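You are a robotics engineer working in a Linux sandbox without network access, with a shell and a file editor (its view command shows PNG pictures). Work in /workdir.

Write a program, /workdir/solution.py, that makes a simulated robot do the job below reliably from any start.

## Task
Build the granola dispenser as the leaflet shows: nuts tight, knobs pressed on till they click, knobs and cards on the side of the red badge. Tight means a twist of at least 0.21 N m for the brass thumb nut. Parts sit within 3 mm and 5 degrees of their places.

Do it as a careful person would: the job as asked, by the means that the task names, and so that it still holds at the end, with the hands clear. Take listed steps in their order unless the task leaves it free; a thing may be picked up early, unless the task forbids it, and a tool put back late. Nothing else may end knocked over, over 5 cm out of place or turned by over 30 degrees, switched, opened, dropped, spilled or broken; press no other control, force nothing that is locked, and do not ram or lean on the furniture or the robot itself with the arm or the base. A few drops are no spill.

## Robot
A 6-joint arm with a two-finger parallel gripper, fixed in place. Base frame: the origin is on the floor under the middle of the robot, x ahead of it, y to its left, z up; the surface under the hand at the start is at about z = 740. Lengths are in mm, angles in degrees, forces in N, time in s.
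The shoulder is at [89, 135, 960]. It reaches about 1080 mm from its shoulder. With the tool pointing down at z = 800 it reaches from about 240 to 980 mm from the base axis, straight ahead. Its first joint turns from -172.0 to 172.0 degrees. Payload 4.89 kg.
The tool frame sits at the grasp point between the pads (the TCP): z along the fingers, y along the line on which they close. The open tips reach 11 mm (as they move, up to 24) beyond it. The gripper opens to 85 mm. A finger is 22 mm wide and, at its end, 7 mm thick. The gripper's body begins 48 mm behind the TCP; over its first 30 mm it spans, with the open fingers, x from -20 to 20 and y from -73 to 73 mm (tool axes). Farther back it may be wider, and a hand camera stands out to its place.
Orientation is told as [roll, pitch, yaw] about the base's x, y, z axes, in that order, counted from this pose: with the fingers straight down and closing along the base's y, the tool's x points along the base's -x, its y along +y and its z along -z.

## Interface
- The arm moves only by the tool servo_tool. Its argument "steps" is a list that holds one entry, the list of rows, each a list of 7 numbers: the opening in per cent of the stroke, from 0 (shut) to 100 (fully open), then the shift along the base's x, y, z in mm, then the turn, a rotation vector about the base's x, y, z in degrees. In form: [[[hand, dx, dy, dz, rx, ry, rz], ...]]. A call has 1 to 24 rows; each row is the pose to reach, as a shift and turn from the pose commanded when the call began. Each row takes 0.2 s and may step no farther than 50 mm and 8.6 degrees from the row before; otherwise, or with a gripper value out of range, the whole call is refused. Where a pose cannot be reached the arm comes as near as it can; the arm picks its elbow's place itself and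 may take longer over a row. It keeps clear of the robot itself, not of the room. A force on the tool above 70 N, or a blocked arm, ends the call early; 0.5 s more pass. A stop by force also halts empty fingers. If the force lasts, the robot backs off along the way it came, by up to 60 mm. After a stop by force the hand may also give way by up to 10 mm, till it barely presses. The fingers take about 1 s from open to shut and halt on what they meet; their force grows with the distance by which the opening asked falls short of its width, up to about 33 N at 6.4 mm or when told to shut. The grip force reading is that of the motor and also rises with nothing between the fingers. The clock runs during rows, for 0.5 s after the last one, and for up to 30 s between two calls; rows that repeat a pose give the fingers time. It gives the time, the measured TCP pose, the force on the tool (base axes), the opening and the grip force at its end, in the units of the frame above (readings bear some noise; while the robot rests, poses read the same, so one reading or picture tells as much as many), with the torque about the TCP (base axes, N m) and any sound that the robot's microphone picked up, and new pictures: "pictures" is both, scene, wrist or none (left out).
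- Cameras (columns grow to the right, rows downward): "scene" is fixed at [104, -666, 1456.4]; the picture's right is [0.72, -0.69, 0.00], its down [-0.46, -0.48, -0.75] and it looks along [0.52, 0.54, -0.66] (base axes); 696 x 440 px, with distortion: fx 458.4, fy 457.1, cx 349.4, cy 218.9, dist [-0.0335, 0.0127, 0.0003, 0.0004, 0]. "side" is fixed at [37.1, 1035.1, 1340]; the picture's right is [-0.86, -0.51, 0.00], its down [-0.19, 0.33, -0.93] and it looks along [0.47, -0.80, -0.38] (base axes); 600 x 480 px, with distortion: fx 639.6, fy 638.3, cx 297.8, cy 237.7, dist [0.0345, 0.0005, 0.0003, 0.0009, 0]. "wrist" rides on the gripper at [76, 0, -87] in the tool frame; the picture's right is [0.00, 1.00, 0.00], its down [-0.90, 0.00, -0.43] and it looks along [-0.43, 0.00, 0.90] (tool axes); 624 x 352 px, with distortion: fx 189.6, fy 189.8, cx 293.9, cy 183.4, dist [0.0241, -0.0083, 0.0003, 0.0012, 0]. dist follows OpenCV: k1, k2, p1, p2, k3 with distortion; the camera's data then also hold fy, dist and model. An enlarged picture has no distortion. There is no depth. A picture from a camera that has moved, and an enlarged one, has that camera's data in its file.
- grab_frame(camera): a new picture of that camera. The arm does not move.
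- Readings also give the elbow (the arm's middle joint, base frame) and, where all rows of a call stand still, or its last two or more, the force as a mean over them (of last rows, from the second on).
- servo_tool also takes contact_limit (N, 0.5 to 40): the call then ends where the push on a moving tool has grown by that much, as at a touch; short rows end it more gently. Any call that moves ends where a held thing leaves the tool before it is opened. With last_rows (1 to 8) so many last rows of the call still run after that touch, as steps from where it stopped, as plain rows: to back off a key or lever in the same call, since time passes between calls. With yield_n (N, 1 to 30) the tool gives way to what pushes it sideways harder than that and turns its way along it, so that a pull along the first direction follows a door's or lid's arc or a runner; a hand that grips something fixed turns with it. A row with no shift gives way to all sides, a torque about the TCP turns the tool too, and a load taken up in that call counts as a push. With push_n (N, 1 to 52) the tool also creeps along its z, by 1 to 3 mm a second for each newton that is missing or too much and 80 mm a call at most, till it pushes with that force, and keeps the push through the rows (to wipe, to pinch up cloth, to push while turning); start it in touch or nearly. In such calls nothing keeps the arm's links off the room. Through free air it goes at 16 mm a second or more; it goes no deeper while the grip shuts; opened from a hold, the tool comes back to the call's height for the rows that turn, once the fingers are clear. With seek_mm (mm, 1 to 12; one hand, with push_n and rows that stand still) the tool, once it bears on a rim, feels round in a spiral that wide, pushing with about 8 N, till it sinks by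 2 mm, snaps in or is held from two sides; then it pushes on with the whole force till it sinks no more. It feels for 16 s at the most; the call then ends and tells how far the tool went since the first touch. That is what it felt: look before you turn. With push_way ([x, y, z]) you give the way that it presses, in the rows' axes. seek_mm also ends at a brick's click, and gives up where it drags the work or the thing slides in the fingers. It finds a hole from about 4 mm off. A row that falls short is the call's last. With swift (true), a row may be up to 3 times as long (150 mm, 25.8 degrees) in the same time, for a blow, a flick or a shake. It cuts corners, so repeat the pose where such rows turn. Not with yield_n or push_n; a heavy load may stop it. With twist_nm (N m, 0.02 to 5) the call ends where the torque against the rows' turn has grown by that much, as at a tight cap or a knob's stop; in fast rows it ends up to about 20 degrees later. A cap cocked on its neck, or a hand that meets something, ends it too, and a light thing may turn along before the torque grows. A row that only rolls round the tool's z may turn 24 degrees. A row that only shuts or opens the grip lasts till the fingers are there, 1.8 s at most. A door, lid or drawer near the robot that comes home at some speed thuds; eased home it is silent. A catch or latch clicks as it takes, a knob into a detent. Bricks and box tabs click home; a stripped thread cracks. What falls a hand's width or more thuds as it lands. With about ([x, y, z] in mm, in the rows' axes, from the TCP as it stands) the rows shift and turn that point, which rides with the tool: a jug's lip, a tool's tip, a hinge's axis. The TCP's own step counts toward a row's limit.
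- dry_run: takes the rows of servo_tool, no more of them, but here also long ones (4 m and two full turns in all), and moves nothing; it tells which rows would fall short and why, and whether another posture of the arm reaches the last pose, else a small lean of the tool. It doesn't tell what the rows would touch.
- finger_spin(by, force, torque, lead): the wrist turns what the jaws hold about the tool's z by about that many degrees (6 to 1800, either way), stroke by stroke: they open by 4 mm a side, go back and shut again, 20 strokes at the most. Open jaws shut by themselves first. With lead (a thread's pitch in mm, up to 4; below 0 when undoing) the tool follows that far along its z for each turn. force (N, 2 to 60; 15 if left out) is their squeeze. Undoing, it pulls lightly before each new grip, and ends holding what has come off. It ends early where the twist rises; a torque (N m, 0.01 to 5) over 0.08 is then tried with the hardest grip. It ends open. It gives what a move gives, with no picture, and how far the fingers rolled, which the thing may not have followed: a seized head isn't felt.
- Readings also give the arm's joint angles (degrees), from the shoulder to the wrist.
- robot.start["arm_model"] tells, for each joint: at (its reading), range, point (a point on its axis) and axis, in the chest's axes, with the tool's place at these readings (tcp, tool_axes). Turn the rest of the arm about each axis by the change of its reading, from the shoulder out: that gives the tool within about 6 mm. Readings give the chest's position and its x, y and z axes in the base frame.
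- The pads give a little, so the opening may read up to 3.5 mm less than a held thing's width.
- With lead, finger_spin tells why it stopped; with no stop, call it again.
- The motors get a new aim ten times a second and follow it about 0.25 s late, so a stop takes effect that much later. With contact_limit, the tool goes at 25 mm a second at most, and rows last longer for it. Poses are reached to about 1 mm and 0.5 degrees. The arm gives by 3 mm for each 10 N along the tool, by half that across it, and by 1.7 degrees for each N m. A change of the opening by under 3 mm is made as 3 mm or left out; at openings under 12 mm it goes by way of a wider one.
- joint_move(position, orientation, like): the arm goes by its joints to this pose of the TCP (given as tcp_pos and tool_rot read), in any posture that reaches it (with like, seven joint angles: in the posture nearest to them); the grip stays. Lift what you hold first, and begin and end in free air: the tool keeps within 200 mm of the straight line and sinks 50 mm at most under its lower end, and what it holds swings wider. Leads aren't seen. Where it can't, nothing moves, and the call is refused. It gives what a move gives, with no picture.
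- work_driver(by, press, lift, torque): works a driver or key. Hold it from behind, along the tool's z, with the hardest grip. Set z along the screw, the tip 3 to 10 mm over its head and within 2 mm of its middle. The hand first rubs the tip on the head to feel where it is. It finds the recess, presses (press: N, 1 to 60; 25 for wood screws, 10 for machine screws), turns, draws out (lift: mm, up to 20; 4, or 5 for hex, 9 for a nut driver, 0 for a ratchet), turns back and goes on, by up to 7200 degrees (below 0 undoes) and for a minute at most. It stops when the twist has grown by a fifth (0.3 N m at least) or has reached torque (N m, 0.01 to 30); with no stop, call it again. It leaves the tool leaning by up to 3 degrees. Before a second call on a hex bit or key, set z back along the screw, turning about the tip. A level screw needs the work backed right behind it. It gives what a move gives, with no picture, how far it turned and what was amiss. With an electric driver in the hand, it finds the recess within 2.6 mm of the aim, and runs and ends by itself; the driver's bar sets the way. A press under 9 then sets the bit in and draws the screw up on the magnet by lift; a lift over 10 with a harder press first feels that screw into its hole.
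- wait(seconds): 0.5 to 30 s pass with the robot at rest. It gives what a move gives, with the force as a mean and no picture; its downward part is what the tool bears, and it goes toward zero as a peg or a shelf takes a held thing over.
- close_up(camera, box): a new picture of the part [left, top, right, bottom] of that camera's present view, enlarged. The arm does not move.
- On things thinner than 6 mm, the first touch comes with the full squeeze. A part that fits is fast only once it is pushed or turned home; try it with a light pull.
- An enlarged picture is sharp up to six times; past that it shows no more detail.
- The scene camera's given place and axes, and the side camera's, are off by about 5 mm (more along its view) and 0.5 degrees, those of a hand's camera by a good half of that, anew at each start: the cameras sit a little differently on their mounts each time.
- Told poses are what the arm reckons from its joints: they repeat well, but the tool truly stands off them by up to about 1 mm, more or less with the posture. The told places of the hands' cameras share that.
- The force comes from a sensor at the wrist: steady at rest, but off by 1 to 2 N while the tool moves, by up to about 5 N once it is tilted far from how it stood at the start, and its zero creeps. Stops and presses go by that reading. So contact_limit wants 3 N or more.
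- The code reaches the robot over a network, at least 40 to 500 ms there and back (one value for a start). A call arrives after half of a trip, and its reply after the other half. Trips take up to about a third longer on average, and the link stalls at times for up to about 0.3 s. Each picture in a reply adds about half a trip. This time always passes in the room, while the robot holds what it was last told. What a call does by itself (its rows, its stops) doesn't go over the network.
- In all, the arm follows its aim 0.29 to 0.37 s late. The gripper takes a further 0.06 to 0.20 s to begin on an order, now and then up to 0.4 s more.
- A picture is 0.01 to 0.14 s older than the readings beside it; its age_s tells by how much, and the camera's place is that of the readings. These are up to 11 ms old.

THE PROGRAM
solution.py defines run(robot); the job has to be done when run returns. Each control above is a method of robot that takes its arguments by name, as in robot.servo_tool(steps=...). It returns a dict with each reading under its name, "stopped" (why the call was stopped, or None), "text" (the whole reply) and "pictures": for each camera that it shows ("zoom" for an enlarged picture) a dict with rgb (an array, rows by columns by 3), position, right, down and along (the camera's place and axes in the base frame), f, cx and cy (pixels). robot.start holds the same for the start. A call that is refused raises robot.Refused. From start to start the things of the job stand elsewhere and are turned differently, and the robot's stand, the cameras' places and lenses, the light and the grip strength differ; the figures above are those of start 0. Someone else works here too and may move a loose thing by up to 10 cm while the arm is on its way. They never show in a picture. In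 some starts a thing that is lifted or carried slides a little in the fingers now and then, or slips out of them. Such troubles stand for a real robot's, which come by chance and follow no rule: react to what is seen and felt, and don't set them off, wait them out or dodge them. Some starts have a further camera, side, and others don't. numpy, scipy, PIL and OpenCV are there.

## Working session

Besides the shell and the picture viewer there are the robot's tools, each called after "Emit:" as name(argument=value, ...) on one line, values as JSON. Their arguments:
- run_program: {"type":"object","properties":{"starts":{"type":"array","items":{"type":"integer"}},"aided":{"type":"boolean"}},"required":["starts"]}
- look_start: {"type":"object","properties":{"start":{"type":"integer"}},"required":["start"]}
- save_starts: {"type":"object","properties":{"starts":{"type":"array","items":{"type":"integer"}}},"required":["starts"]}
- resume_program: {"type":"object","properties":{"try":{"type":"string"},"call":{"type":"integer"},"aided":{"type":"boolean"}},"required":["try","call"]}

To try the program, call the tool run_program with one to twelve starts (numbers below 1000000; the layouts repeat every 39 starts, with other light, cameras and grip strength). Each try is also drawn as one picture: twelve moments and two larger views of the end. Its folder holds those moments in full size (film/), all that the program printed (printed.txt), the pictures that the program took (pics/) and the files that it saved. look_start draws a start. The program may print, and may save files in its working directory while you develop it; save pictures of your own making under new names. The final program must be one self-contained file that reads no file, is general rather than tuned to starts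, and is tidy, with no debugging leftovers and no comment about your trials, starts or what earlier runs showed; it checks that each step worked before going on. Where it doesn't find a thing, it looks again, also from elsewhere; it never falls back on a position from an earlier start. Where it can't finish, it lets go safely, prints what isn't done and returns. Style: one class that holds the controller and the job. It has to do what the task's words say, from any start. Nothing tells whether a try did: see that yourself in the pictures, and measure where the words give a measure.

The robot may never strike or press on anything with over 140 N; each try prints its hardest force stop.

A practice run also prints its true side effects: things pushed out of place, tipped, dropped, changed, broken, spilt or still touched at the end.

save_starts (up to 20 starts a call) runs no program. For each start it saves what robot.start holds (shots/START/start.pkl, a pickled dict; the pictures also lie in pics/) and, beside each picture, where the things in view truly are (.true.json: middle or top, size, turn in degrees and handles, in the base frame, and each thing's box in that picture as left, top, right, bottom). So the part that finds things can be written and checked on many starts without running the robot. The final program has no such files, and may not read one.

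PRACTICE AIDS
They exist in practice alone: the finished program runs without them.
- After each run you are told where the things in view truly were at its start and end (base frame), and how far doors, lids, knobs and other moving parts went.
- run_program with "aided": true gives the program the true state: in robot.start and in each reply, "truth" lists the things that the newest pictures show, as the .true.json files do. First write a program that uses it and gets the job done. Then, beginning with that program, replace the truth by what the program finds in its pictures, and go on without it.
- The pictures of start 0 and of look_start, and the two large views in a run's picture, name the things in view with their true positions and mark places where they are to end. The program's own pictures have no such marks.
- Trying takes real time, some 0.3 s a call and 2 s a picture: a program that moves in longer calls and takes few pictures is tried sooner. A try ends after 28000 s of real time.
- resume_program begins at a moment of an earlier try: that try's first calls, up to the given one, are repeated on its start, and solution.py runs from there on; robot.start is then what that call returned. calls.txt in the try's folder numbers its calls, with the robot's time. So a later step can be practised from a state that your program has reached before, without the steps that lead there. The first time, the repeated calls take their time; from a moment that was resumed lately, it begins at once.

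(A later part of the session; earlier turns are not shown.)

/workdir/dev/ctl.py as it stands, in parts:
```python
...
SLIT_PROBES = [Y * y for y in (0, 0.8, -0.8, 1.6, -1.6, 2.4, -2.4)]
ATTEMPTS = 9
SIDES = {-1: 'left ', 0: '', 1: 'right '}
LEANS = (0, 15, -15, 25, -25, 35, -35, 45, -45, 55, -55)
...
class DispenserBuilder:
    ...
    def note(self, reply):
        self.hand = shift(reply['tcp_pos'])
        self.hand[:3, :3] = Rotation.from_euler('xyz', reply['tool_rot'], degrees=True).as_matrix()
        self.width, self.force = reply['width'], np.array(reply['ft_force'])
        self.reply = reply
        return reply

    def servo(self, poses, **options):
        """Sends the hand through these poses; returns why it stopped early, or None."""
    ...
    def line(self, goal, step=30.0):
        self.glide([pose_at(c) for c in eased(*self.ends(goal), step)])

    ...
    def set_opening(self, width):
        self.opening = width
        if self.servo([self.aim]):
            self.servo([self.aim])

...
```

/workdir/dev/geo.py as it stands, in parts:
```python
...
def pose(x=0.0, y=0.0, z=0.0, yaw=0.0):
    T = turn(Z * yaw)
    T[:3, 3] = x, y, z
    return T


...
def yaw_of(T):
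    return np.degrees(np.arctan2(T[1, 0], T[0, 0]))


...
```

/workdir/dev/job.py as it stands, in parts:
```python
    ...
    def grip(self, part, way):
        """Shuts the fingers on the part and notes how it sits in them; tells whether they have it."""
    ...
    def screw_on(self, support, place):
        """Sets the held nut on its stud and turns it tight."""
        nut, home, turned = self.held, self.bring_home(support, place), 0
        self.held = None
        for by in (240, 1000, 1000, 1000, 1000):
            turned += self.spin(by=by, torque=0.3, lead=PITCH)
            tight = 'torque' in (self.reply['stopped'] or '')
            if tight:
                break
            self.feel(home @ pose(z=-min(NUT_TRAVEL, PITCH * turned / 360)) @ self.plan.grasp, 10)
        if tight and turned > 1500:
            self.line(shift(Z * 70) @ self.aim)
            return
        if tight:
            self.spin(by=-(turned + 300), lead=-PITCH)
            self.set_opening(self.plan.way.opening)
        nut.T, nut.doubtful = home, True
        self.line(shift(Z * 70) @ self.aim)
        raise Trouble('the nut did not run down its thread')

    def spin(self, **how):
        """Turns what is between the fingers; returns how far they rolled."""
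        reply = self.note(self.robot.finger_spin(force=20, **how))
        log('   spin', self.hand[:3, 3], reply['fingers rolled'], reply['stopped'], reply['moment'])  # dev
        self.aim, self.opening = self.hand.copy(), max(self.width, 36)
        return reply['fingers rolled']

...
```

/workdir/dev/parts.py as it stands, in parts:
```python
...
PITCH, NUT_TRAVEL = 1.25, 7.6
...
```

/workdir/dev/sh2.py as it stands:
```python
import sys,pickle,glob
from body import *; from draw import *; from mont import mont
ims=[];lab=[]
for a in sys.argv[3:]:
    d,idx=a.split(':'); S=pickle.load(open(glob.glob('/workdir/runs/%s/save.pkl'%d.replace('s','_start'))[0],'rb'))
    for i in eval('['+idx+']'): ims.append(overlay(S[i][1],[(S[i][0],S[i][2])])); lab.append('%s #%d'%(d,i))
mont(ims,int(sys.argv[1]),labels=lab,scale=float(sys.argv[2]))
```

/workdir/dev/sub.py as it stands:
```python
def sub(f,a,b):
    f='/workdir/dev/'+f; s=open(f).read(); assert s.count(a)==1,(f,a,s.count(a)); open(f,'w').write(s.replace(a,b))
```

Emit:
run_program(starts=[1,6,7,8,11,13])

```text
start 1: the program ran to its end; ended at 1986 s after 795 calls; force stops 0; side effects: none; picture: runs/030_start1/film.png
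truly, at the start (base frame, mm): crumb catcher middle [567.0, -67.0, 748.0], turned 91.0 degrees; wooden bridge middle [657.0, -114.0, 745.0], turned -93.0 degrees; dispenser chute middle [711.0, 108.0, 758.0], turned -88.0 degrees; wheel housing middle [742.0, 303.0, 770.0], turned -180.0 degrees; hopper seal middle [632.0, 302.0, 747.0], turned -82.0 degrees; clear hopper middle [826.0, 140.0, 792.0], turned -88.0 degrees; hopper lid middle [856.0, 269.0, 754.0], turned -20.0 degrees; paddle wheel middle [575.0, 89.0, 759.0], turned -89.0 degrees; orange granola card middle [591.0, -481.0, 771.0], turned -89.0 degrees; dispenser chute middle [997.0, -371.0, 758.0], turned 151.0 degrees; wheel housing middle [662.0, -389.0, 770.0], turned -98.0 degrees; hopper seal middle [721.0, -557.0, 747.0], turned -58.0 degrees; clear hopper middle [954.0, -173.0, 792.0], turned -159.0 degrees; hopper lid middle [864.0, -565.0, 754.0], turned -20.0 degrees; paddle wheel middle [646.0, -305.0, 759.0], turned -96.0 degrees; teal muesli card middle [635.0, -480.0, 771.0], turned -89.0 degrees
truly, at the end (base frame, mm): crumb catcher middle [795.0, -100.0, 759.0], turned 90.0 degrees; wooden bridge middle [795.0, -100.0, 843.0], turned -90.0 degrees; dispenser chute middle [795.0, -48.0, 844.0], turned 180.0 degrees; wheel housing middle [795.0, -48.0, 885.0], turned 90.0 degrees; hopper seal middle [795.0, -48.0, 917.0], turned -90.0 degrees; clear hopper middle [833.0, 101.0, 786.0], turned -115.0 degrees; hopper lid middle [856.0, 269.0, 754.0], turned -20.0 degrees; paddle wheel middle [786.0, -49.0, 888.0], turned -90.0 degrees; orange granola card middle [591.0, -481.0, 771.0], turned -89.0 degrees; dispenser chute middle [796.0, -152.0, 844.0], turned 90.0 degrees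; wheel housing middle [796.0, -152.0, 885.0], turned -89.0 degrees; hopper seal middle [795.0, -151.0, 917.0], turned 1.0 degrees; clear hopper middle [792.0, -48.0, 964.0], turned -91.0 degrees; hopper lid middle [864.0, -565.0, 754.0], turned -20.0 degrees; paddle wheel middle [783.0, -152.0, 888.0], turned -89.0 degrees; teal muesli card middle [635.0, -480.0, 771.0], turned -89.0 degrees
While fitting the bridge: the bridge slipped out of the fingers.
While fitting the knob: the knob slipped out of the fingers.
While fitting the hopper: the hopper slipped out of the fingers.
While fitting the hopper: the hopper could not be picked up.
While fitting the hopper: the hopper could not be picked up.
While fitting the hopper: the hopper could not be picked up.
While fitting the hopper: the hopper could not be picked up.
While fitting the hopper: the hopper could not be picked up.
While fitting the hopper: the hopper could not be picked up.
While fitting the hopper: the hopper could not be picked up.
While fitting the hopper: the hopper could not be picked up.
While fitting the hopper: the hopper could not be picked up.
Stopped: the hopper could not be fitted.
Not done: right hopper, left card, right card, left lid, right lid.

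start 6: the program ran to its end; ended at 1536 s after 644 calls; force stops 0; side effects: none; picture: runs/030_start6/film.png
truly, at the start (base frame, mm): crumb catcher middle [562.0, -71.0, 748.0], turned -91.0 degrees; wooden bridge middle [658.0, -29.0, 745.0], turned -94.0 degrees; dispenser chute middle [916.0, -121.0, 758.0], turned -109.0 degrees; wheel housing middle [704.0, 169.0, 770.0], turned -69.0 degrees; hopper seal middle [587.0, 302.0, 747.0], turned -173.0 degrees; clear hopper middle [812.0, 188.0, 792.0], turned 86.0 degrees; hopper lid middle [836.0, 358.0, 754.0], turned 21.0 degrees; paddle wheel middle [597.0, 145.0, 759.0], turned -98.0 degrees; orange granola card middle [592.0, -426.0, 771.0], turned -54.0 degrees; dispenser chute middle [764.0, -254.0, 758.0], turned 13.0 degrees; wheel housing middle [588.0, -542.0, 770.0], turned 63.0 degrees; hopper seal middle [717.0, -514.0, 747.0], turned 69.0 degrees; clear hopper middle [885.0, -276.0, 792.0], turned -95.0 degrees; hopper lid middle [902.0, -481.0, 754.0], turned -56.0 degrees; paddle wheel middle [610.0, -232.0, 759.0], turned -102.0 degrees; teal muesli card middle [628.0, -400.0, 771.0], turned -54.0 degrees
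truly, at the end (base frame, mm): crumb catcher middle [796.0, -50.0, 759.0], turned -90.0 degrees; wooden bridge middle [795.0, -50.0, 843.0], turned -90.0 degrees; dispenser chute middle [796.0, 2.0, 844.0], turned -180.0 degrees; wheel housing middle [796.0, 2.0, 885.0], turned -90.0 degrees; hopper seal middle [796.0, 2.0, 917.0], turned -179.0 degrees; clear hopper middle [792.0, 2.0, 964.0], turned -89.0 degrees; hopper lid middle [796.0, 2.0, 1023.0], turned 1.0 degrees; paddle wheel middle [786.0, 2.0, 888.0], turned -90.0 degrees; orange granola card middle [747.0, 2.0, 1014.0], turned -90.0 degrees; dispenser chute middle [796.0, -102.0, 844.0], turned -90.0 degrees; wheel housing middle [797.0, -102.0, 885.0], turned 90.0 degrees; hopper seal middle [796.0, -102.0, 917.0], turned 89.0 degrees; clear hopper middle [792.0, -102.0, 964.0], turned -91.0 degrees; hopper lid middle [796.0, -102.0, 1023.0], turned -91.0 degrees; paddle wheel middle [786.0, -102.0, 888.0], turned -91.0 degrees; teal muesli card middle [748.0, -101.0, 1014.0], turned -91.0 degrees
While fitting the bridge: the bridge could not be picked up.
While fitting the housing: the housing slipped out of the fingers.
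While fitting the lid: the lid slipped out of the fingers.
The dispenser is built.

start 7: the program ran to its end; ended at 2351 s after 947 calls; force stops 0; side effects: none; picture: runs/030_start7/film.png
truly, at the start (base frame, mm): crumb catcher middle [567.0, -22.0, 748.0], turned -88.0 degrees; wooden bridge middle [665.0, -51.0, 745.0], turned -90.0 degrees; dispenser chute middle [732.0, 137.0, 758.0], turned -86.0 degrees; wheel housing middle [670.0, 253.0, 770.0], turned 92.0 degrees; hopper seal middle [644.0, 361.0, 747.0], turned -77.0 degrees; clear hopper middle [844.0, 174.0, 792.0], turned 19.0 degrees; hopper lid middle [824.0, 347.0, 754.0], turned -164.0 degrees; paddle wheel middle [568.0, 142.0, 759.0], turned -69.0 degrees; orange granola card middle [546.0, -405.0, 771.0], turned -109.0 degrees; dispenser chute middle [708.0, -237.0, 758.0], turned -105.0 degrees; wheel housing middle [1034.0, -311.0, 770.0], turned 174.0 degrees; hopper seal middle [571.0, -533.0, 747.0], turned 6.0 degrees; clear hopper middle [824.0, -279.0, 792.0], turned -91.0 degrees; hopper lid middle [770.0, -426.0, 754.0], turned -46.0 degrees; paddle wheel middle [602.0, -232.0, 759.0], turned -97.0 degrees; teal muesli card middle [588.0, -419.0, 771.0], turned -109.0 degrees
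truly, at the end (base frame, mm): crumb catcher middle [796.0, -51.0, 759.0], turned -90.0 degrees; wooden bridge middle [795.0, -51.0, 843.0], turned -90.0 degrees; dispenser chute middle [795.0, 1.0, 844.0], turned -90.0 degrees; wheel housing middle [795.0, 1.0, 885.0], turned 90.0 degrees; hopper seal middle [795.0, 1.0, 917.0], turned -90.0 degrees; clear hopper middle [791.0, 1.0, 964.0], turned -89.0 degrees; hopper lid middle [795.0, 1.0, 1023.0], turned -179.0 degrees; paddle wheel middle [786.0, 0.0, 888.0], turned -90.0 degrees; orange granola card middle [744.0, 1.0, 1014.0], turned -89.0 degrees; dispenser chute middle [796.0, -102.0, 844.0], turned -180.0 degrees; wheel housing middle [797.0, -102.0, 885.0], turned 90.0 degrees; hopper seal middle [797.0, -101.0, 917.0], turned 90.0 degrees; clear hopper middle [793.0, -101.0, 964.0], turned -90.0 degrees; hopper lid middle [797.0, -101.0, 1023.0], turned 0.0 degrees; paddle wheel middle [788.0, -102.0, 888.0], turned -90.0 degrees; teal muesli card middle [748.0, -100.0, 1014.0], turned -91.0 degrees
While fitting the chute: the chute could not be picked up.
While fitting the chute: the chute slipped out of the fingers.
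While fitting the lid: the lid does not go in.
While fitting the lid: the lid does not go in.
The dispenser is built.

start 8: the program ran to its end; ended at 1224 s after 410 calls; force stops 0; side effects: none; picture: runs/030_start8/film.png
truly, at the start (base frame, mm): crumb catcher middle [556.0, -145.0, 748.0], turned -87.0 degrees; wooden bridge middle [668.0, -102.0, 745.0], turned -83.0 degrees; dispenser chute middle [729.0, 84.0, 758.0], turned -98.0 degrees; wheel housing middle [672.0, 198.0, 770.0], turned 2.0 degrees; hopper seal middle [689.0, 306.0, 747.0], turned 83.0 degrees; clear hopper middle [840.0, 147.0, 792.0], turned -71.0 degrees; hopper lid middle [812.0, 276.0, 754.0], turned -98.0 degrees; paddle wheel middle [607.0, 119.0, 759.0], turned -82.0 degrees; orange granola card middle [633.0, -502.0, 771.0], turned -52.0 degrees; dispenser chute middle [942.0, -164.0, 758.0], turned 91.0 degrees; wheel housing middle [753.0, -354.0, 770.0], turned -90.0 degrees; hopper seal middle [613.0, -609.0, 747.0], turned -103.0 degrees; clear hopper middle [902.0, -341.0, 792.0], turned -28.0 degrees; hopper lid middle [913.0, -510.0, 754.0], turned -53.0 degrees; paddle wheel middle [625.0, -310.0, 759.0], turned -94.0 degrees; teal muesli card middle [668.0, -475.0, 771.0], turned -52.0 degrees
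truly, at the end (base frame, mm): crumb catcher middle [793.0, -99.0, 759.0], turned -89.0 degrees; wooden bridge middle [793.0, -97.0, 843.0], turned -89.0 degrees; dispenser chute middle [729.0, 84.0, 758.0], turned -98.0 degrees; wheel housing middle [672.0, 198.0, 770.0], turned 2.0 degrees; hopper seal middle [689.0, 306.0, 747.0], turned 83.0 degrees; clear hopper middle [840.0, 147.0, 792.0], turned -71.0 degrees; hopper lid middle [812.0, 276.0, 754.0], turned -98.0 degrees; paddle wheel middle [607.0, 119.0, 759.0], turned -82.0 degrees; orange granola card middle [633.0, -502.0, 771.0], turned -52.0 degrees; dispenser chute middle [942.0, -164.0, 758.0], turned 91.0 degrees; wheel housing middle [753.0, -354.0, 770.0], turned -90.0 degrees; hopper seal middle [613.0, -609.0, 747.0], turned -103.0 degrees; clear hopper middle [902.0, -341.0, 792.0], turned -28.0 degrees; hopper lid middle [913.0, -510.0, 754.0], turned -53.0 degrees; paddle wheel middle [625.0, -310.0, 759.0], turned -94.0 degrees; teal muesli card middle [668.0, -475.0, 771.0], turned -52.0 degrees
While fitting the nut: the nut did not run down its thread.
While fitting the nut: the nut slipped out of the fingers.
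While fitting the nut: the nut slipped out of the fingers.
While fitting the nut: the nut slipped out of the fingers.
While fitting the nut: the nut slipped out of the fingers.
While fitting the nut: the nut slipped out of the fingers.
While fitting the nut: the nut slipped out of the fingers.
While fitting the nut: the nut slipped out of the fingers.
While fitting the nut: the nut slipped out of the fingers.
Stopped: the nut could not be fitted.
Not done: left nut, right nut, left chute, right chute, left housing, right housing, left wheel, right wheel, left knob, right knob, left seal, right seal, left hopper, right hopper, left card, right card, left lid, right lid.

start 11: the program ran to its end; ended at 1573 s after 617 calls; force stops 0; side effects: none; picture: runs/030_start11/film.png
truly, at the start (base frame, mm): crumb catcher middle [904.0, -37.0, 748.0], turned 89.0 degrees; wooden bridge middle [785.0, -58.0, 745.0], turned 86.0 degrees; dispenser chute middle [692.0, -268.0, 758.0], turned 15.0 degrees; wheel housing middle [782.0, -366.0, 770.0], turned -5.0 degrees; hopper seal middle [750.0, -465.0, 747.0], turned 132.0 degrees; clear hopper middle [593.0, -268.0, 792.0], turned 179.0 degrees; hopper lid middle [627.0, -411.0, 754.0], turned 88.0 degrees; paddle wheel middle [818.0, -248.0, 759.0], turned 85.0 degrees; orange granola card middle [874.0, 340.0, 771.0], turned 75.0 degrees; dispenser chute middle [643.0, 169.0, 758.0], turned 98.0 degrees; wheel housing middle [702.0, 275.0, 770.0], turned 90.0 degrees; hopper seal middle [693.0, 397.0, 747.0], turned 93.0 degrees; clear hopper middle [520.0, 188.0, 792.0], turned -34.0 degrees; hopper lid middle [577.0, 367.0, 754.0], turned -5.0 degrees; paddle wheel middle [814.0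, 185.0, 759.0], turned 87.0 degrees; teal muesli card middle [832.0, 351.0, 771.0], turned 75.0 degrees
truly, at the end (base frame, mm): crumb catcher middle [655.0, -51.0, 759.0], turned 90.0 degrees; wooden bridge middle [655.0, -50.0, 843.0], turned 90.0 degrees; dispenser chute middle [656.0, -102.0, 844.0], turned -90.0 degrees; wheel housing middle [656.0, -102.0, 885.0], turned -90.0 degrees; hopper seal middle [655.0, -102.0, 917.0], turned -180.0 degrees; clear hopper middle [659.0, -101.0, 964.0], turned 90.0 degrees; hopper lid middle [655.0, -101.0, 1023.0], turned 90.0 degrees; paddle wheel middle [666.0, -101.0, 888.0], turned 90.0 degrees; orange granola card middle [704.0, -100.0, 1014.0], turned 91.0 degrees; dispenser chute middle [655.0, 3.0, 844.0], turned 0.0 degrees; wheel housing middle [656.0, 3.0, 885.0], turned 90.0 degrees; hopper seal middle [656.0, 3.0, 917.0], turned 90.0 degrees; clear hopper middle [660.0, 3.0, 964.0], turned 90.0 degrees; hopper lid middle [656.0, 4.0, 1023.0], turned 0.0 degrees; paddle wheel middle [665.0, 3.0, 888.0], turned 89.0 degrees; teal muesli card middle [704.0, 3.0, 1014.0], turned 90.0 degrees
The dispenser is built.

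start 13: the program ran to its end; ended at 1564 s after 650 calls; force stops 0; side effects: none; picture: runs/030_start13/film.png
truly, at the start (base frame, mm): crumb catcher middle [549.0, -14.0, 748.0], turned -90.0 degrees; wooden bridge middle [666.0, -23.0, 745.0], turned -87.0 degrees; dispenser chute middle [705.0, 194.0, 758.0], turned -95.0 degrees; wheel housing middle [849.0, 432.0, 770.0], turned 180.0 degrees; hopper seal middle [584.0, 370.0, 747.0], turned 147.0 degrees; clear hopper middle [819.0, 229.0, 792.0], turned -93.0 degrees; hopper lid middle [829.0, 340.0, 754.0], turned -88.0 degrees; paddle wheel middle [597.0, 211.0, 759.0], turned -116.0 degrees; orange granola card middle [564.0, -390.0, 771.0], turned -111.0 degrees; dispenser chute middle [715.0, -199.0, 758.0], turned -85.0 degrees; wheel housing middle [595.0, -284.0, 770.0], turned 175.0 degrees; hopper seal middle [784.0, -457.0, 747.0], turned 4.0 degrees; clear hopper middle [701.0, -299.0, 792.0], turned -90.0 degrees; hopper lid middle [919.0, -444.0, 754.0], turned -25.0 degrees; paddle wheel middle [613.0, -194.0, 759.0], turned -86.0 degrees; teal muesli card middle [606.0, -406.0, 771.0], turned -111.0 degrees
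truly, at the end (base frame, mm): crumb catcher middle [796.0, 0.0, 759.0], turned -89.0 degrees; wooden bridge middle [795.0, 0.0, 843.0], turned -90.0 degrees; dispenser chute middle [795.0, 52.0, 844.0], turned -180.0 degrees; wheel housing middle [796.0, 51.0, 885.0], turned 90.0 degrees; hopper seal middle [795.0, 51.0, 917.0], turned 90.0 degrees; clear hopper middle [792.0, 51.0, 964.0], turned -90.0 degrees; hopper lid middle [796.0, 50.0, 1023.0], turned -90.0 degrees; paddle wheel middle [786.0, 52.0, 888.0], turned -90.0 degrees; orange granola card middle [748.0, 50.0, 1014.0], turned -90.0 degrees; dispenser chute middle [796.0, -52.0, 844.0], turned -89.0 degrees; wheel housing middle [796.0, -51.0, 885.0], turned 90.0 degrees; hopper seal middle [796.0, -52.0, 917.0], turned 0.0 degrees; clear hopper middle [792.0, -52.0, 964.0], turned -90.0 degrees; hopper lid middle [796.0, -51.0, 1023.0], turned 0.0 degrees; paddle wheel middle [785.0, -51.0, 888.0], turned -89.0 degrees; teal muesli card middle [747.0, -52.0, 1014.0], turned -90.0 degrees
While fitting the bridge: the bridge slipped out of the fingers.
While fitting the housing: the housing slipped out of the fingers.
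The dispenser is built.
```

```bash
cd /workdir/dev && python3 an.py 030 1500
```

```text
030_start1 calls 794 Not done: right hopper, left card, right | 
   bridge0@106 bridge slipped out of the fingers; s280@118 bridge(656,-114,745)t0 0.73/0.89/53.7; s30@126 bridge(656,-114,745)t0 0.77/0.85/56.7#15; 
   knob-1@352 knob slipped out of the fingers; s280@364 knob(651,31,750)t1 0.59/1.00/10.2; s30@372 knob(652,32,750)t0 0.76/1.00/17.8#94; seal-1@439 housing 0.46#114; seal1@461 housing 0.45#122; 
   hopper-1@485 hopper slipped out of the fingers; s280@497 hopper(827,88,796)t55 0.43/0.37/16.8; s30@505 hopper(827,88,796)t54 0.43/0.54/22.2#129; @528 take hopper 0>54 t0 c44; 
   hopper1@538 hopper could not be picked up; s280@551 hopper(827,88,796)t54 0.44/0.34/12.9; s30@560 hopper(827,88,796)t54 0.42/0.47/19.8#144; @560 take hopper 0>54 t0 c73; 
   hopper1@570 hopper could not be picked up; s280@583 hopper(827,88,796)t54 0.44/0.34/13.6; s30@592 hopper(827,88,796)t54 0.42/0.47/19.5#147; @592 take hopper 0>54 t0 c104; 
   hopper1@602 hopper could not be picked up; s280@615 hopper(827,88,796)t54 0.44/0.36/14.4; s30@624 hopper(827,88,796)t54 0.43/0.44/19.8#150; @624 take hopper 0>54 t0 c133; 
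   hopper1@634 hopper could not be picked up; s280@647 hopper(827,88,796)t54 0.44/0.36/13.8; s30@656 hopper(828,88,796)t54 0.42/1.00/21.3#153; @656 take hopper 0>54 t0 c9; 
   hopper1@667 hopper could not be picked up; s280@679 hopper(830,87,796)t54 0.44/0.33/13.1; s30@688 hopper(830,87,796)t54 0.43/0.43/20.1#156; @688 take hopper 0>54 t0 c164; 
   hopper1@698 hopper could not be picked up; s280@711 hopper(830,87,796)t54 0.43/0.33/11.9; s30@720 hop
030_start11 calls 616 The dispenser is built. | @143 take nut 15>15 t0 c6; @163 take nut 0>0 t0 c1; @356 take knob 30>60 t90 c36; s280@390 knob(739,-277,756)t90 0.64/0.97/10.2; s30@398 knob(739,-276,757)t90 0.62/1.00/11.4#97; @402 take knob 0>0 t90 c2; knob1 probes6
030_start13 calls 649 The dispenser is built. | 
   bridge0@106 bridge slipped out of the fingers; s280@118 bridge(667,-23,755)t179 0.59/0.72/41.0; s30@126 bridge(668,-22,745)t0 0.83/0.85/69.2#15; bridge0 probes4; 
   housing-1@266 housing slipped out of the fingers; neighbour hopper 0.45; s280@278 housing(848,434,769)t1 0.52/1.00/16.9; s30@286 housing(847,434,770)t0 0.75/0.99/43.9#59; seal1@463 housing 0.45#119; card1 probes5; lid-1 probes8
030_start6 calls 643 The dispenser is built. | bridge0@98 bridge 0.27#12; 
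   bridge0@100 bridge could not be picked up; s280@112 bridge(592,-24,745)t0 0.74/0.81/51.5; s30@120 bridge(592,-24,745)t0 0.79/0.86/59.6#13; 
   housing1@275 housing slipped out of the fingers; s280@287 housing(588,-547,771)t1 0.60/0.99/28.9; s30@295 housing(588,-547,770)t0 0.74/0.99/41.6#69; seal-1@429 housing 0.49#113; hopper-1@475 hand 0.39#128; card-1 probes3; card1 probes3; 
   lid-1@576 lid slipped out of the fingers; s280@588 lid(835,133,754)t1 0.73/0.95/24.1; s30@597 lid(835,134,755)t0 0.82/0.99/31.3#164
030_start7 calls 946 The dispenser is built. | bridge0 probes4; 
   chute-1@181 chute could not be picked up; neighbour housing 0.08; neighbour hopper 0.41; s30@201 housing(705,231,774)t76 0.25/0.98/-2.5#33; s280@201 housing(722,209,776)t1 0.46/0.93/14.1; s30@210 housing(720,212,771)t0 0.62/0.97/30.6#34; s280@210 chute(733,139,763)t2 0.50/0.98/17.6; s30@219 chute(733,138,758)t0 0.66/0.99/34.0#35; 
   chute1@258 chute slipped out of the fingers; neighbour hopper 0.43; s280@270 chute(730,-216,767)t61 0.43/0.96/9.3; s30@279 chute(728,-217,768)t63 0.58/0.99/25.7#48; @279 take chute 0>33 t30 c29; s280@311 chute(621,-113,757)t0 0.57/0.97/19.4; s30@319 chute(622,-112,757)t1 0.64/1.00/32.7#54; @319 take chute 0>0 t0 c2; lid-1@673 hand 0.44#175; lid-1@706 hand 0.44#182; 
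   lid-1@728 lid does not go in; lid-1@732 hand 0.44#188; 
   lid-1@836 lid does not go in; lid-1 probes66
030_start8 calls 409 Not done: left nut, right nut, left chut | 
   nut-1@145 nut did not run down its thread; s30@165 nut(795,15,855)t3 0.77/0.84/8.7#25; 
   nut-1@178 nut slipped out of the fingers; s30@198 nut(795,16,855)t3 0.79/0.82/9.1#30; 
   nut-1@211 nut slipped out of the fingers; s30@231 nut(794,16,855)t3 0.78/0.81/9.0#35; 
   nut-1@244 nut slipped out of the fingers; s30@264 nut(793,17,855)t2 0.78/0.84/9.1#40; 
   nut-1@277 nut slipped out of the fingers; s30@297 nut(793,17,855)t3 0.79/0.81/9.0#45; 
   nut-1@310 nut slipped out of the fingers; s30@330 nut(792,17,855)t3 0.78/0.79/10.2#50; 
   nut-1@343 nut slipped out of the fingers; s30@363 nut(792,18,855)t3 0.77/0.82/9.8#55; 
   nut-1@376 nut slipped out of the fingers; s30@396 nut(791,17,855)t5 0.77/0.78/10.4#60; 
   nut-1@409 nut slipped out of the fingers
```

```bash
cd /workdir/dev && sed 's/  */ /g' /workdir/runs/030_start8/log.txt | awk '$1>=118 && $1<=178' | cut -c1-260; awk '$1>=136 && $1<=146 || $1>=172 && $1<=178' /workdir/runs/030_start8/trace.txt | sed 's/  */ /g' | cut -c1-420
```

```text
 118 measure nut moved [0.2 1.46 0. ] r[0. 0. 0.] 0.7 #18
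 121 measure nut moved [ 0.46 -0.08 0. ] r[0. 0. 0.] 0.8 #19
 124 grip 27.3 24.0 [-0.6 0.1 -0.2]
 125 measure nut moved [-0.06 0.2 0. ] r[0. 0. 0.] 0.81 #20
 125 grasp off plan [-0.08 -0.49 0.05] r[0.13 0.17 0.18]
 125 in hand [-0.23 0.01 0.56] r[-0. 2.72 0. ] 0.89 #21
 129 in hand [ 0.28 -0.07 -0.48] r[ 0. -0.05 -0. ] 0.86 #22
 129 measure stud moved [-0.12 -0.22 0. ] r[0. 0. 0.] 0.65 #23
 132 in hand [-0.17 0.08 0.35] r[-0. -0.07 0. ] 0.87 #24
 134 stop touch [-1. 0.6 0.5]
 134 short [-0.26 -0.31 -0.73] [-1.06 0.43 1.2 ]
 135 spin [794.4 15.2 884. ] 240.0 None [-0.06, -0.06, 0.0]
 137 spin [794.5 15.3 882.2] 1000.0 None [-0.06, -0.08, 0.0]
 139 spin [794.5 15.1 878.2] 975.0 None [-0.09, -0.02, 0.01]
 141 spin [794.1 15. 876.2] 851.0 None [-0.04, 0.0, 0.0]
 143 spin [794.7 15.2 875. ] 567.0 None [-0.02, 0.06, 0.0]
 145 TROUBLE the nut did not run down its thread
 145 look for nut [795.66 15.3 855.17] r[ 0. 0. -30.22]
 165 sighting nut 30 range(107, 135, 4) [794.94 15.1 855.05] tilt 3 share 0.77 colour 0.84 merit 8.7
 165 sighting nut 30 range(107, 135, 4) [772.48 -11.41 879.04] tilt 76 share 0.19 colour 0.57 merit -1.0
 165 sighting nut 30 range(107, 135, 4) [764.55 32.06 868.23] tilt 80 share 0.17 colour 0.26 merit -1.8
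 165 confirm nut 4 [795.19 14.45 846.18] r[ 1.16 -4.9 -164.63] #25
 165 TAKE nut [795.19 14.45 846.18] r[ 1.16 -4.9 -164.63] lean 3 -> 0 to tilt 0 [795.66 15.3 ] cost 0.5 width 28 t 685.4
 167 measure nut moved [-0.74 0.52 -0. ] r[0. 0. 0.] 0.77 #26
 170 measure nut moved [-0.42 -0.03 0. ] r[0. 0. 0.] 0.75 #27
 173 grip 27.6 24.3 [-1.3 0.3 0.5]
 174 measure nut moved [-0.23 -0.14 0. ] r[0. 0. 0.] 0.76 #28
 174 grasp off plan [ 0.19 -0.15 0.36] r[0.12 0.02 0.05]
 174 in hand [-0.86 0.1 1.39] r[-0. 2.92 -0. ] 0.83 #29
 175 stop touch [-1.8 -0.3 -5.1]
 176 stop stopped in row 6: the held thing left the tool; the commanded pose is now the measured one [-0.1 -0.1 -0.8]
 178 TROUBLE the nut slipped out of the fingers
 178 look for nut [797.05 14.2 877.91] r[ 1.22 -5.12 -164.52]
136 servo_tool {'contact_limit': 10} 24x[48.94 1.26 0.1 0.21 -0.67 -0.51 59.88] -> [795.7, 15.3, 884.5] [0.1, -0.3, -30.3] F[-0.2, -0.2, -0.1] M[0.01, -0.03, 0.01] w41.6 []
137 finger_spin {'force': 20, 'by': 1000, 'torque': 0.3, 'lead': 1.25} -> [794.5, 15.3, 882.2] [0.2, 0.0, -129.8] F[-0.5, 0.5, -0.6] M[-0.06, -0.08, 0.0] w41.6 []
138 servo_tool {'contact_limit': 10} 24x[48.94 1.16 -0. -1.46 -0.04 0.22 99.58] -> [795.6, 15.4, 880.1] [0.3, 0.1, -30.7] F[-0.6, 0.3, 0.2] M[-0.04, -0.08, 0.01] w41.6 []
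139 finger_spin {'force': 20, 'by': 1000, 'torque': 0.3, 'lead': 1.25} -> [794.5, 15.1, 878.2] [0.7, -0.3, -71.3] F[-0.1, 0.6, -0.1] M[-0.09, -0.02, 0.01] w42.9 []
140 servo_tool {'contact_limit': 10} 20x[50.47 1.16 0.2 -0.76 -0.21 0.75 41.08] -> [795.7, 14.7, 877.5] [0.1, 0.2, -30.3] F[-0.6, -0.3, 0.1] M[0.04, -0.09, 0.0] w42.9 []
141 finger_spin {'force': 20, 'by': 1000, 'torque': 0.3, 'lead': 1.25} -> [794.1, 15.0, 876.2] [-0.1, 0.8, -162.4] F[-0.1, 0.3, 0.2] M[-0.04, 0.0, 0.0] w42.4 []
142 servo_tool {'contact_limit': 10} 24x[ 49.88 1.56 0.3 1.25 -1.02 -0.01 132.18] -> [795.7, 15.0, 876.2] [0.3, -0.2, -30.2] F[-0.6, 0.2, -0.3] M[-0.03, -0.07, 0.0] w42.4 []
143 finger_spin {'force': 20, 'by': 1000, 'torque': 0.3, 'lead': 1.25} -> [794.7, 15.2, 875.0] [0.0, -0.5, -82.6] F[0.3, 0.0, -0.8] M[-0.02, 0.06, 0.0] w42.1 []
144 servo_tool {'contact_limit': 10} 24x[49.53 0.96 0.1 2.44 0.43 0.29 52.38] -> [795.6, 15.1, 877.6] [-0.1, 0.1, -30.0] F[-0.8, 0.4, 0.0] M[-0.07, -0.11, 0.0] w42.1 []
145 servo_tool {} 6x[49.53 0. 0. 70. 0. 0. 0. ] -> [795.6, 15.3, 947.9] [-0.1, 0.1, -30.0] F[-0.1, -0.1, -0.4] M[0.01, -0.02, -0.01] w42.1 []
146 servo_tool {} 9x[ 0. -71.86 -90.7 78.72 1.33 4.85 30.14] -> [723.9, -75.6, 1026.1] [0.0, 5.0, 0.1] F[0.0, 0.3, -0.2] M[-0.06, -0.02, 0.0] w0.0 []
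172 servo_tool {'contact_limit': 5} 10x[ 49.41 0.07 0.17 -21.74 -0.01 -0. -0.01] -> [796.1, 15.9, 876.2] [-2.8, -2.0, -14.6] F[-1.0, 0.6, 0.3] M[-0.07, -0.14, 0.01] w42.1 []
173 servo_tool {} 1x[0. 0. 0. 0. 0. 0. 0.] -> [796.1, 16.0, 876.4] [-2.8, -2.0, -14.6] F[-1.3, 0.3, 0.5] M[0.0, -0.18, 0.03] w27.6 []
175 servo_tool {'contact_limit': 15} 6x[ 0. 0. 0. 12. -0. -0. -0.] -> [796.0, 15.8, 876.7] [-2.3, -2.0, -14.5] F[-1.8, -0.3, -5.1] M[0.1, -0.1, 0.04] w27.3 stopped in row 6: the force on the tool changed by as much as was asked; the commanded pose now lies on the row's line, as far along as the tool got []
176 servo_tool {} 6x[ 0. 0. 0. 30. 0. -0. -0.] -> [796.5, 15.8, 908.2] [-2.8, -2.2, -14.5] F[-0.1, -0.1, -0.8] M[0.01, -0.01, -0.01] w0.0 stopped in row 6: the held thing left the tool; the commanded pose is now the measured one []
177 wait {'seconds': 0.5} -> [796.5, 15.8, 908.1] [-2.9, -2.1, -14.5] F[0.0, 0.2, -0.8] M[-0.04, 0.0, -0.02] w0.0 []
```

```bash
cd /workdir/dev && ls /workdir/runs/030_start8 | head -20; grep -n "spin" /workdir/runs/030_start8/calls.txt | cut -c1-300; grep -h "spin" /workdir/runs/030_start{1,6,7,11,13}/log.txt | sed 's/  */ /g' | cut -c1-200; grep checkpoint /workdir/runs/030_start8/log.txt
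```

```text
calls.txt
ck_bridge0.pkl
ck_catcher0.pkl
ck_nut-1.pkl
film
film.png
log.txt
pics
printed.txt
save.pkl
solution.py
trace.txt
135:135 320.9 s finger_spin
137:137 394.3 s finger_spin
139:139 477.6 s finger_spin
141:141 554.1 s finger_spin
143:143 637.4 s finger_spin
 171 spin [795.5 14.6 883.4] 240.0 None [-0.01, -0.11, 0.02]
 173 spin [795. 15.4 882.2] 1000.0 None [-0.07, -0.07, 0.02]
 175 spin [794.5 14.8 878.8] 930.0 the twist at the wrist rose to the torque asked for [-0.12, -0.05, 0.03]
 195 spin [ 795. -214.7 883.3] 240.0 None [-0.18, 0.03, 0.02]
 197 spin [ 795.3 -215.1 881.6] 1000.0 None [-0.17, 0.07, 0.01]
 199 spin [ 795. -214.9 878.2] 920.0 the twist at the wrist rose to the torque asked for [-0.07, -0.12, 0.02]
 165 spin [795.1 64. 885.7] 240.0 None [-0.04, 0.01, 0.02]
 167 spin [795.1 65. 882.4] 1000.0 None [-0.01, -0.01, 0.03]
 169 spin [794.7 65.1 878.4] 922.0 the twist at the wrist rose to the torque asked for [-0.05, -0.05, 0.0]
 190 spin [ 794.4 -164.9 885.1] 240.0 None [0.0, -0.03, 0.03]
 192 spin [ 795.2 -165.4 882. ] 1000.0 None [-0.08, -0.05, 0.01]
 194 spin [ 795.1 -165.2 879.8] 922.0 the twist at the wrist rose to the torque asked for [-0.08, -0.01, 0.0]
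 143 spin [795.6 64.3 884.6] 240.0 None [-0.13, 0.11, 0.01]
 145 spin [795.6 64.7 882.4] 1000.0 None [-0.07, 0.15, 0.02]
 147 spin [796. 64.4 877.9] 972.0 the twist at the wrist rose to the torque asked for [-0.05, 0.02, 0.01]
 168 spin [ 795.2 -166.3 884. ] 240.0 None [-0.04, 0.09, 0.03]
 170 spin [ 795.4 -165.8 881.3] 1000.0 None [0.0, 0.04, 0.03]
 172 spin [ 795.1 -165.7 878.7] 980.0 None [-0.15, -0.01, 0.03]
 174 spin [ 795.5 -166.1 878.3] 0.0 the twist at the wrist rose to the torque asked for [-0.1, 0.18, 0.01]
 136 spin [ 654.9 -164.7 883.8] 240.0 None [0.06, 0.1, 0.0]
 138 spin [ 654.7 -164.9 880.4] 1000.0 None [0.03, 0.03, -0.01]
 140 spin [ 654.9 -165.1 877.1] 983.0 None [-0.03, 0.08, -0.01]
 142 spin [ 654.9 -164.9 877.4] 8.0 the twist at the wrist rose to the torque asked for [-0.02, 0.08, -0.01]
 183 spin [655.1 65.3 883.9] 240.0 None [0.02, 0.06, -0.02]
 185 spin [655.3 65.2 881.6] 1000.0 None [-0.02, 0.09, -0.02]
 187 spin [655.5 64.8 878.8] 977.0 None [0.05, 0.07, -0.02]
 189 spin [655.6 65.2 877.3] 101.0 the twist at the wrist rose to the torque asked for [0.01, 0.1, -0.01]
 179 spin [794.8 114.7 884.5] 240.0 None [0.1, 0.04, 0.01]
 181 spin [794.7 114.1 882.3] 1000.0 None [0.2, 0.01, 0.03]
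 183 spin [794.8 114.7 879.2] 925.0 the twist at the wrist rose to the torque asked for [0.16, -0.03, 0.0]
 204 spin [ 795.9 -115.9 884.6] 240.0 None [0.16, -0.02, 0.0]
 206 spin [ 794.7 -115.4 881.9] 1000.0 None [0.18, 0.03, 0.01]
 208 spin [ 794.8 -115.4 880.3] 917.0 the twist at the wrist rose to the torque asked for [0.11, -0.02, -0.01]
  63 checkpoint catcher 0
  89 checkpoint bridge 0
 116 checkpoint nut -1
```

```bash
cd /workdir/dev && cat > EXP.py <<'E'
r=j.robot.start; print(r['text'][:900])
for k in range(2):
    r=j.robot.finger_spin(force=20,by=1000,torque=0.3,lead=1.25); print({k:v for k,v in r.items() if k in('stopped','fingers rolled','t')}); print([l for l in r['text'].split('\n') if not l.startswith(('tcp','tool','ft_','moment','width','joint','elbow','chest','finger_force','t:'))])
E
echo 030_start8/ck_nut-1.pkl > RESUME
```

```text
(no output)
```

Emit:
resume_program(try="030_start8", call=139)

```text
start 8: the program ran to its end; ended at 608 s after 2 calls; force stops 0; side effects: none; picture: runs/031_start8/film.png
truly, at the start (base frame, mm): crumb catcher middle [556.0, -145.0, 748.0], turned -87.0 degrees; wooden bridge middle [668.0, -102.0, 745.0], turned -83.0 degrees; dispenser chute middle [729.0, 84.0, 758.0], turned -98.0 degrees; wheel housing middle [672.0, 198.0, 770.0], turned 2.0 degrees; hopper seal middle [689.0, 306.0, 747.0], turned 83.0 degrees; clear hopper middle [840.0, 147.0, 792.0], turned -71.0 degrees; hopper lid middle [812.0, 276.0, 754.0], turned -98.0 degrees; paddle wheel middle [607.0, 119.0, 759.0], turned -82.0 degrees; orange granola card middle [633.0, -502.0, 771.0], turned -52.0 degrees; dispenser chute middle [942.0, -164.0, 758.0], turned 91.0 degrees; wheel housing middle [753.0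, -354.0, 770.0], turned -90.0 degrees; hopper seal middle [613.0, -609.0, 747.0], turned -103.0 degrees; clear hopper middle [902.0, -341.0, 792.0], turned -28.0 degrees; hopper lid middle [913.0, -510.0, 754.0], turned -53.0 degrees; paddle wheel middle [625.0, -310.0, 759.0], turned -94.0 degrees; teal muesli card middle [668.0, -475.0, 771.0], turned -52.0 degrees
truly, at the end (base frame, mm): crumb catcher middle [795.0, -100.0, 759.0], turned -90.0 degrees; wooden bridge middle [795.0, -100.0, 843.0], turned -90.0 degrees; dispenser chute middle [729.0, 84.0, 758.0], turned -98.0 degrees; wheel housing middle [672.0, 198.0, 770.0], turned 2.0 degrees; hopper seal middle [689.0, 306.0, 747.0], turned 83.0 degrees; clear hopper middle [840.0, 147.0, 792.0], turned -71.0 degrees; hopper lid middle [812.0, 276.0, 754.0], turned -98.0 degrees; paddle wheel middle [607.0, 119.0, 759.0], turned -82.0 degrees; orange granola card middle [633.0, -502.0, 771.0], turned -52.0 degrees; dispenser chute middle [942.0, -164.0, 758.0], turned 91.0 degrees; wheel housing middle [753.0, -354.0, 770.0], turned -90.0 degrees; hopper seal middle [613.0, -609.0, 747.0], turned -103.0 degrees; clear hopper middle [902.0, -341.0, 792.0], turned -28.0 degrees; hopper lid middle [913.0, -510.0, 754.0], turned -53.0 degrees; paddle wheel middle [625.0, -310.0, 759.0], turned -94.0 degrees; teal muesli card middle [668.0, -475.0, 771.0], turned -52.0 degrees
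t: 477.6
tcp_pos: [794.5, 15.2, 878.2]
tool_rot: [0.7, -0.3, -71.3]
ft_force: [-0.1, 0.6, -0.1]
mean force: [-0.07, 0.51, -0.06]
moment: [-0.09, -0.02, 0.01]
width: 42.9
finger_force: 0.1
joint angles: [-9.3, 38.9, 0.0, 77.1, 116.7, 90.0, 61.9]
elbow: [324.0, -35.9, 1291.2]
chest position: [0.1, 0.1, 960.1]
chest axes: [[1.0, 0.0, 0.0], [0.0, 1.0, 0.0], [0.0, 0.0, 1.0]]
fingers rolled: 975.0
strokes: 8
{'stopped': None, 't': 546.2, 'fingers rolled': 630.0}
['mean force: [-0.27, -0.09, -0.43]', 'fingers rolled: 630.0', 'strokes: 8']
{'stopped': 'the twist at the wrist rose to the torque asked for', 't': 607.5, 'fingers rolled': 394.0}
['mean force: [-0.38, 0.01, -0.33]', 'fingers rolled: 394.0', 'strokes: 6', 'stopped: the twist at the wrist rose to the torque asked for']
```

```bash
cd /workdir/dev && cat > EXP.py <<'E'
j.note(j.robot.start); j.aim=j.hand.copy(); j.opening=42; j.held=None
for k,(z,yaw) in enumerate(((877.5,30),(877.5,30),(876.0,45),(879.5,30))):
    j.line(pose(795.6,15.2,z,yaw)); m0=j.reply['moment']
    j.set_opening(0); out=[]; w=(j.width,j.reply['finger_force'])
    for i in range(7):
        j.servo([pose(*j.aim[:3,3],yaw_of(j.aim)-a) for a in (3,6,9)],twist_nm=0.6); out.append((round(yaw_of(j.hand)),j.reply['moment'][2]))
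    print(z,m0[2],w,out)
    j.set_opening(42)
E
```

```text
(no output)
```

Emit:
resume_program(try="030_start8", call=139)

```text
start 8: the program ran to its end; ended at 558 s after 40 calls; force stops 0; side effects: none; picture: runs/032_start8/film.png
truly, at the start (base frame, mm): crumb catcher middle [556.0, -145.0, 748.0], turned -87.0 degrees; wooden bridge middle [668.0, -102.0, 745.0], turned -83.0 degrees; dispenser chute middle [729.0, 84.0, 758.0], turned -98.0 degrees; wheel housing middle [672.0, 198.0, 770.0], turned 2.0 degrees; hopper seal middle [689.0, 306.0, 747.0], turned 83.0 degrees; clear hopper middle [840.0, 147.0, 792.0], turned -71.0 degrees; hopper lid middle [812.0, 276.0, 754.0], turned -98.0 degrees; paddle wheel middle [607.0, 119.0, 759.0], turned -82.0 degrees; orange granola card middle [633.0, -502.0, 771.0], turned -52.0 degrees; dispenser chute middle [942.0, -164.0, 758.0], turned 91.0 degrees; wheel housing middle [753.0, -354.0, 770.0], turned -90.0 degrees; hopper seal middle [613.0, -609.0, 747.0], turned -103.0 degrees; clear hopper middle [902.0, -341.0, 792.0], turned -28.0 degrees; hopper lid middle [913.0, -510.0, 754.0], turned -53.0 degrees; paddle wheel middle [625.0, -310.0, 759.0], turned -94.0 degrees; teal muesli card middle [668.0, -475.0, 771.0], turned -52.0 degrees
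truly, at the end (base frame, mm): crumb catcher middle [795.0, -100.0, 759.0], turned -90.0 degrees; wooden bridge middle [795.0, -100.0, 843.0], turned -90.0 degrees; dispenser chute middle [729.0, 84.0, 758.0], turned -98.0 degrees; wheel housing middle [672.0, 198.0, 770.0], turned 2.0 degrees; hopper seal middle [689.0, 306.0, 747.0], turned 83.0 degrees; clear hopper middle [840.0, 147.0, 792.0], turned -71.0 degrees; hopper lid middle [812.0, 276.0, 754.0], turned -98.0 degrees; paddle wheel middle [607.0, 119.0, 759.0], turned -82.0 degrees; orange granola card middle [633.0, -502.0, 771.0], turned -52.0 degrees; dispenser chute middle [942.0, -164.0, 758.0], turned 91.0 degrees; wheel housing middle [753.0, -354.0, 770.0], turned -90.0 degrees; hopper seal middle [613.0, -609.0, 747.0], turned -103.0 degrees; clear hopper middle [902.0, -341.0, 792.0], turned -28.0 degrees; hopper lid middle [913.0, -510.0, 754.0], turned -53.0 degrees; paddle wheel middle [625.0, -310.0, 759.0], turned -94.0 degrees; teal muesli card middle [668.0, -475.0, 771.0], turned -52.0 degrees
877.5 0.01 (27.6, 23.9) [(22, 0.22), (12, 0.26), (3, 0.17), (-6, 0.03), (-14, 0.36), (-24, 0.2), (-33, 0.12)]
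877.5 0.0 (28.1, 23.5) [(21, 0.19), (12, 0.26), (3, 0.18), (-6, 0.04), (-15, 0.33), (-24, 0.22), (-33, 0.12)]
876.0 0.0 (27.6, 23.7) [(36, 0.22), (27, 0.12), (18, 0.26), (10, 0.26), (0, 0.17), (-9, 0.04), (-18, 0.3)]
879.5 0.0 (28.1, 23.8) [(21, 0.03), (12, 0.3), (3, 0.21), (-6, 0.11), (-15, 0.31), (-23, 0.24), (-33, 0.14)]
```

```bash
cd /workdir/dev && rm EXP.py RESUME && python3 - <<'E'
from sub import sub
sub('job.py','''        for by in (240, 1000, 1000, 1000, 1000):
            turned += self.spin(by=by, torque=0.3, lead=PITCH)''','''        for by, torque in TIGHTENING:
            turned += self.spin(by=by, torque=torque, lead=PITCH)''')
sub('ctl.py','''ATTEMPTS = 9
''','''# Turns and the twists to stop at: all are above the 0.21 N m needed, the later ones within reach of a weak grip.
TIGHTENING = (240, 0.3), (1000, 0.3), (1000, 0.3), (300, 0.28), (300, 0.26), (500, 0.25), (1000, 0.24), (1000, 0.24)
ATTEMPTS = 9
''')
E
sed 's/  */ /g' /workdir/runs/030_start1/log.txt | awk '$1>=470 && $1<=570' | grep -v sighting | cut -c1-200; awk '$1>=528 && $1<=538' /workdir/runs/030_start1/trace.txt | sed 's/  */ /g' | cut -c1-260; python3 sh2.py 2 1 030s1:129,141,142,143
```

```text
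 470 measure seal moved [-0. -0.21 0. ] r[0. 0. 0.17] 0.86 #124
 470 checkpoint hopper -1
 470 TAKE hopper [829.31 140.36 739.41] r[ 0. 0. -88.05] lean 0 -> 0 to tilt 0 [795.87 -48.5 ] cost 0.2 width 3 t 1178.4
 473 measure hopper moved [0.57 0.13 0. ] r[ 0. 0. -0.45] 0.59 #125
 476 measure hopper moved [0.01 0.31 0. ] r[ 0. 0. -0.05] 0.57 #126
 479 grip 2.7 36.3 [ 0. 0.6 -0.4]
 480 measure hopper moved [ 0.45 -0.52 0. ] r[ 0. 0. -0.61] 0.57 #127
 480 grasp off plan [-0.19 0.57 -0.21] r[0.13 0.27 0.26]
 480 in hand [-0.2 0.23 0.38] r[-0. 0.15 0. ] 0.57 #128
 483 stop stopped in row 10: the held thing left the tool; the commanded pose is now the measured one [-0.2 1. -0.9] heard: thud
 485 TROUBLE the hopper slipped out of the fingers
 485 look for hopper [831.53 111.02 926.18] r[ 0.04 0.04 -89.19]
 505 confirm hopper 4 [852.04 138.84 755.05] r[ 53.94 34.34 -104.88] #129
 505 TAKE hopper [ 954.72 -177.36 739.41] r[ -0. -0. -158.7] lean 0 -> 0 to tilt 0 [795.87 -48.5 ] cost 1.3 width 3 t 1249.5
 508 measure hopper moved [-0.75 0.24 0. ] r[ 0. 0. -0.28] 0.6 #130
 511 measure hopper moved [0.18 0.08 0. ] r[ 0. 0. -0.06] 0.6 #131
 514 grip 2.7 36.1 [-1.1 1.4 -0.1]
 515 measure hopper moved [ 0.37 -0.08 0. ] r[ 0. 0. -0.14] 0.63 #132
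 515 grasp off plan [0.07 0.3 0.39] r[-0.05 -0.11 0.06]
 515 in hand [-0.14 -0.14 0.35] r[0. 0.15 0. ] 0.65 #133
 519 in hand [ 0. -0.07 -0.21] r[ 0. -0.06 -0. ] 0.53 #134
 519 in hand [ 0.03 0. -0.29] r[-0. -0.06 -0. ] 0.53 #135
 519 in hand [-0.03 -0.07 0.09] r[-0. -0. -0.] 0.53 #136
 519 measure seal moved [-0.26 -0.31 0. ] r[ 0. 0. -0.31] 0.67 #137
 522 in hand [ 0.01 -0. -0.02] r[-0. 0.01 0. ] 0.58 #138
 522 in hand [ 0.02 0. -0.02] r[0. 0.01 0. ] 0.58 #139
 522 in hand [-0. -0. 0.] r[-0. 0. -0.] 0.58 #140
 524 stop touch [-0.4 1.3 -0.5]
 524 short [-0.06 0.25 0.71] [ 0.31 -0.5 0.3 ]
 528 measure hopper moved [0.19 0.71 0. ] r[ 0. 0. -0.44] 0.51 #141
 528 checkpoint hopper 1
 528 TAKE hopper [852.04 138.84 755.05] r[ 53.94 34.34 -104.88] lean 0 -> 54 to tilt 0 [662.5 171.3] cost 43.6 PARK width 3 t 1298.5
 531 measure hopper moved [-0.16 0.06 -0.23] r[ 0.04 -0. -0.03] 0.52 #142
 534 measure hopper moved [-0.07 -0.23 -0.1 ] r[-0.04 0. 0.03] 0.5 #143
 536 stop touch [0.5 1. 0.2]
 538 TROUBLE the hopper could not be picked up
 538 look for hopper [852.06 139.28 755.05] r[ 53.94 34.33 -104.89]
 560 confirm hopper 4 [851.96 138.98 755.34] r[ 53.94 34.43 -105.01] #144
 560 TAKE hopper [851.96 138.98 755.34] r[ 53.94 34.43 -105.01] lean 0 -> 54 to tilt 0 [662.5 171.3] cost 73.3 PARK width 3 t 1373.0
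 563 measure hopper moved [-0.25 0.08 -0.36] r[-0.01 -0. 0.01] 0.52 #145
 566 measure hopper moved [-0.09 -0.15 -0.13] r[-0.05 -0. 0.03] 0.52 #146
 568 stop touch [-0.2 0.9 1.3]
 570 TROUBLE the hopper could not be picked up
 570 look for hopper [852.15 139.56 755.34] r[ 53.91 34.45 -104.94]
529 servo_tool {} 24x[ 28.23 69.12 152.5 -150.67 0.1 -0.06 -114.37] -> [864.6, 60.0, 934.9] [0.1, -0.4, -114.8] F[-0.1, 1.6, -0.1] M[-0.2, -0.02, 0.0] w22.6 []
530 servo_tool {} 1x[28.23 0. 0. 0. 0. 0. 0. ] -> [864.7, 59.9, 935.3] [0.2, -0.4, -114.8] F[0.0, 1.4, -0.4] M[-0.18, -0.02, 0.02] w22.6 []
532 servo_tool {} 2x[28.23 0.01 0.28 -0.02 0.11 -0.01 -0.09] -> [864.7, 60.0, 935.2] [0.2, -0.4, -114.8] F[0.1, 1.4, -0.2] M[-0.19, 0.0, 0.01] w22.6 []
533 servo_tool {'contact_limit': 5} 24x[ 28.23 -0.02 0.07 -49.99 0.11 -0.01 -0.05] -> [864.4, 60.8, 885.1] [0.2, 0.1, -114.7] F[0.0, 1.1, 0.0] M[-0.16, -0.01, 0.02] w22.6 []
535 servo_tool {} 2x[28.23 -0.1 0.22 0. 0. -0. 0.04] -> [864.4, 60.8, 885.2] [0.2, 0.1, -114.7] F[0.1, 1.2, 0.0] M[-0.17, 0.0, 0.02] w22.6 []
536 servo_tool {'contact_limit': 5} 24x[ 28.23 0.04 -0.08 -54.04 -0.01 0.04 -0.06] -> [863.9, 60.8, 876.9] [0.2, 0.1, -114.7] F[0.5, 1.0, 0.2] M[-0.15, 0.06, 0.02] w22.6 stopped in row 7: the force on the tool changed by as much as was asked; the commanded pos
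537 servo_tool {} 1x[28.23 0. 0. 0. 0. 0. 0. ] -> [863.9, 60.8, 877.0] [0.2, 0.1, -114.7] F[0.3, 1.3, 0.1] M[-0.18, 0.04, 0.03] w22.6 []
538 servo_tool {} 5x[28.23 -0.05 0.02 58.33 0. -0. 0. ] -> [864.1, 60.8, 935.3] [0.2, 0.1, -114.7] F[-0.4, 0.7, -1.7] M[-0.11, -0.05, 0.0] w22.6 []
```

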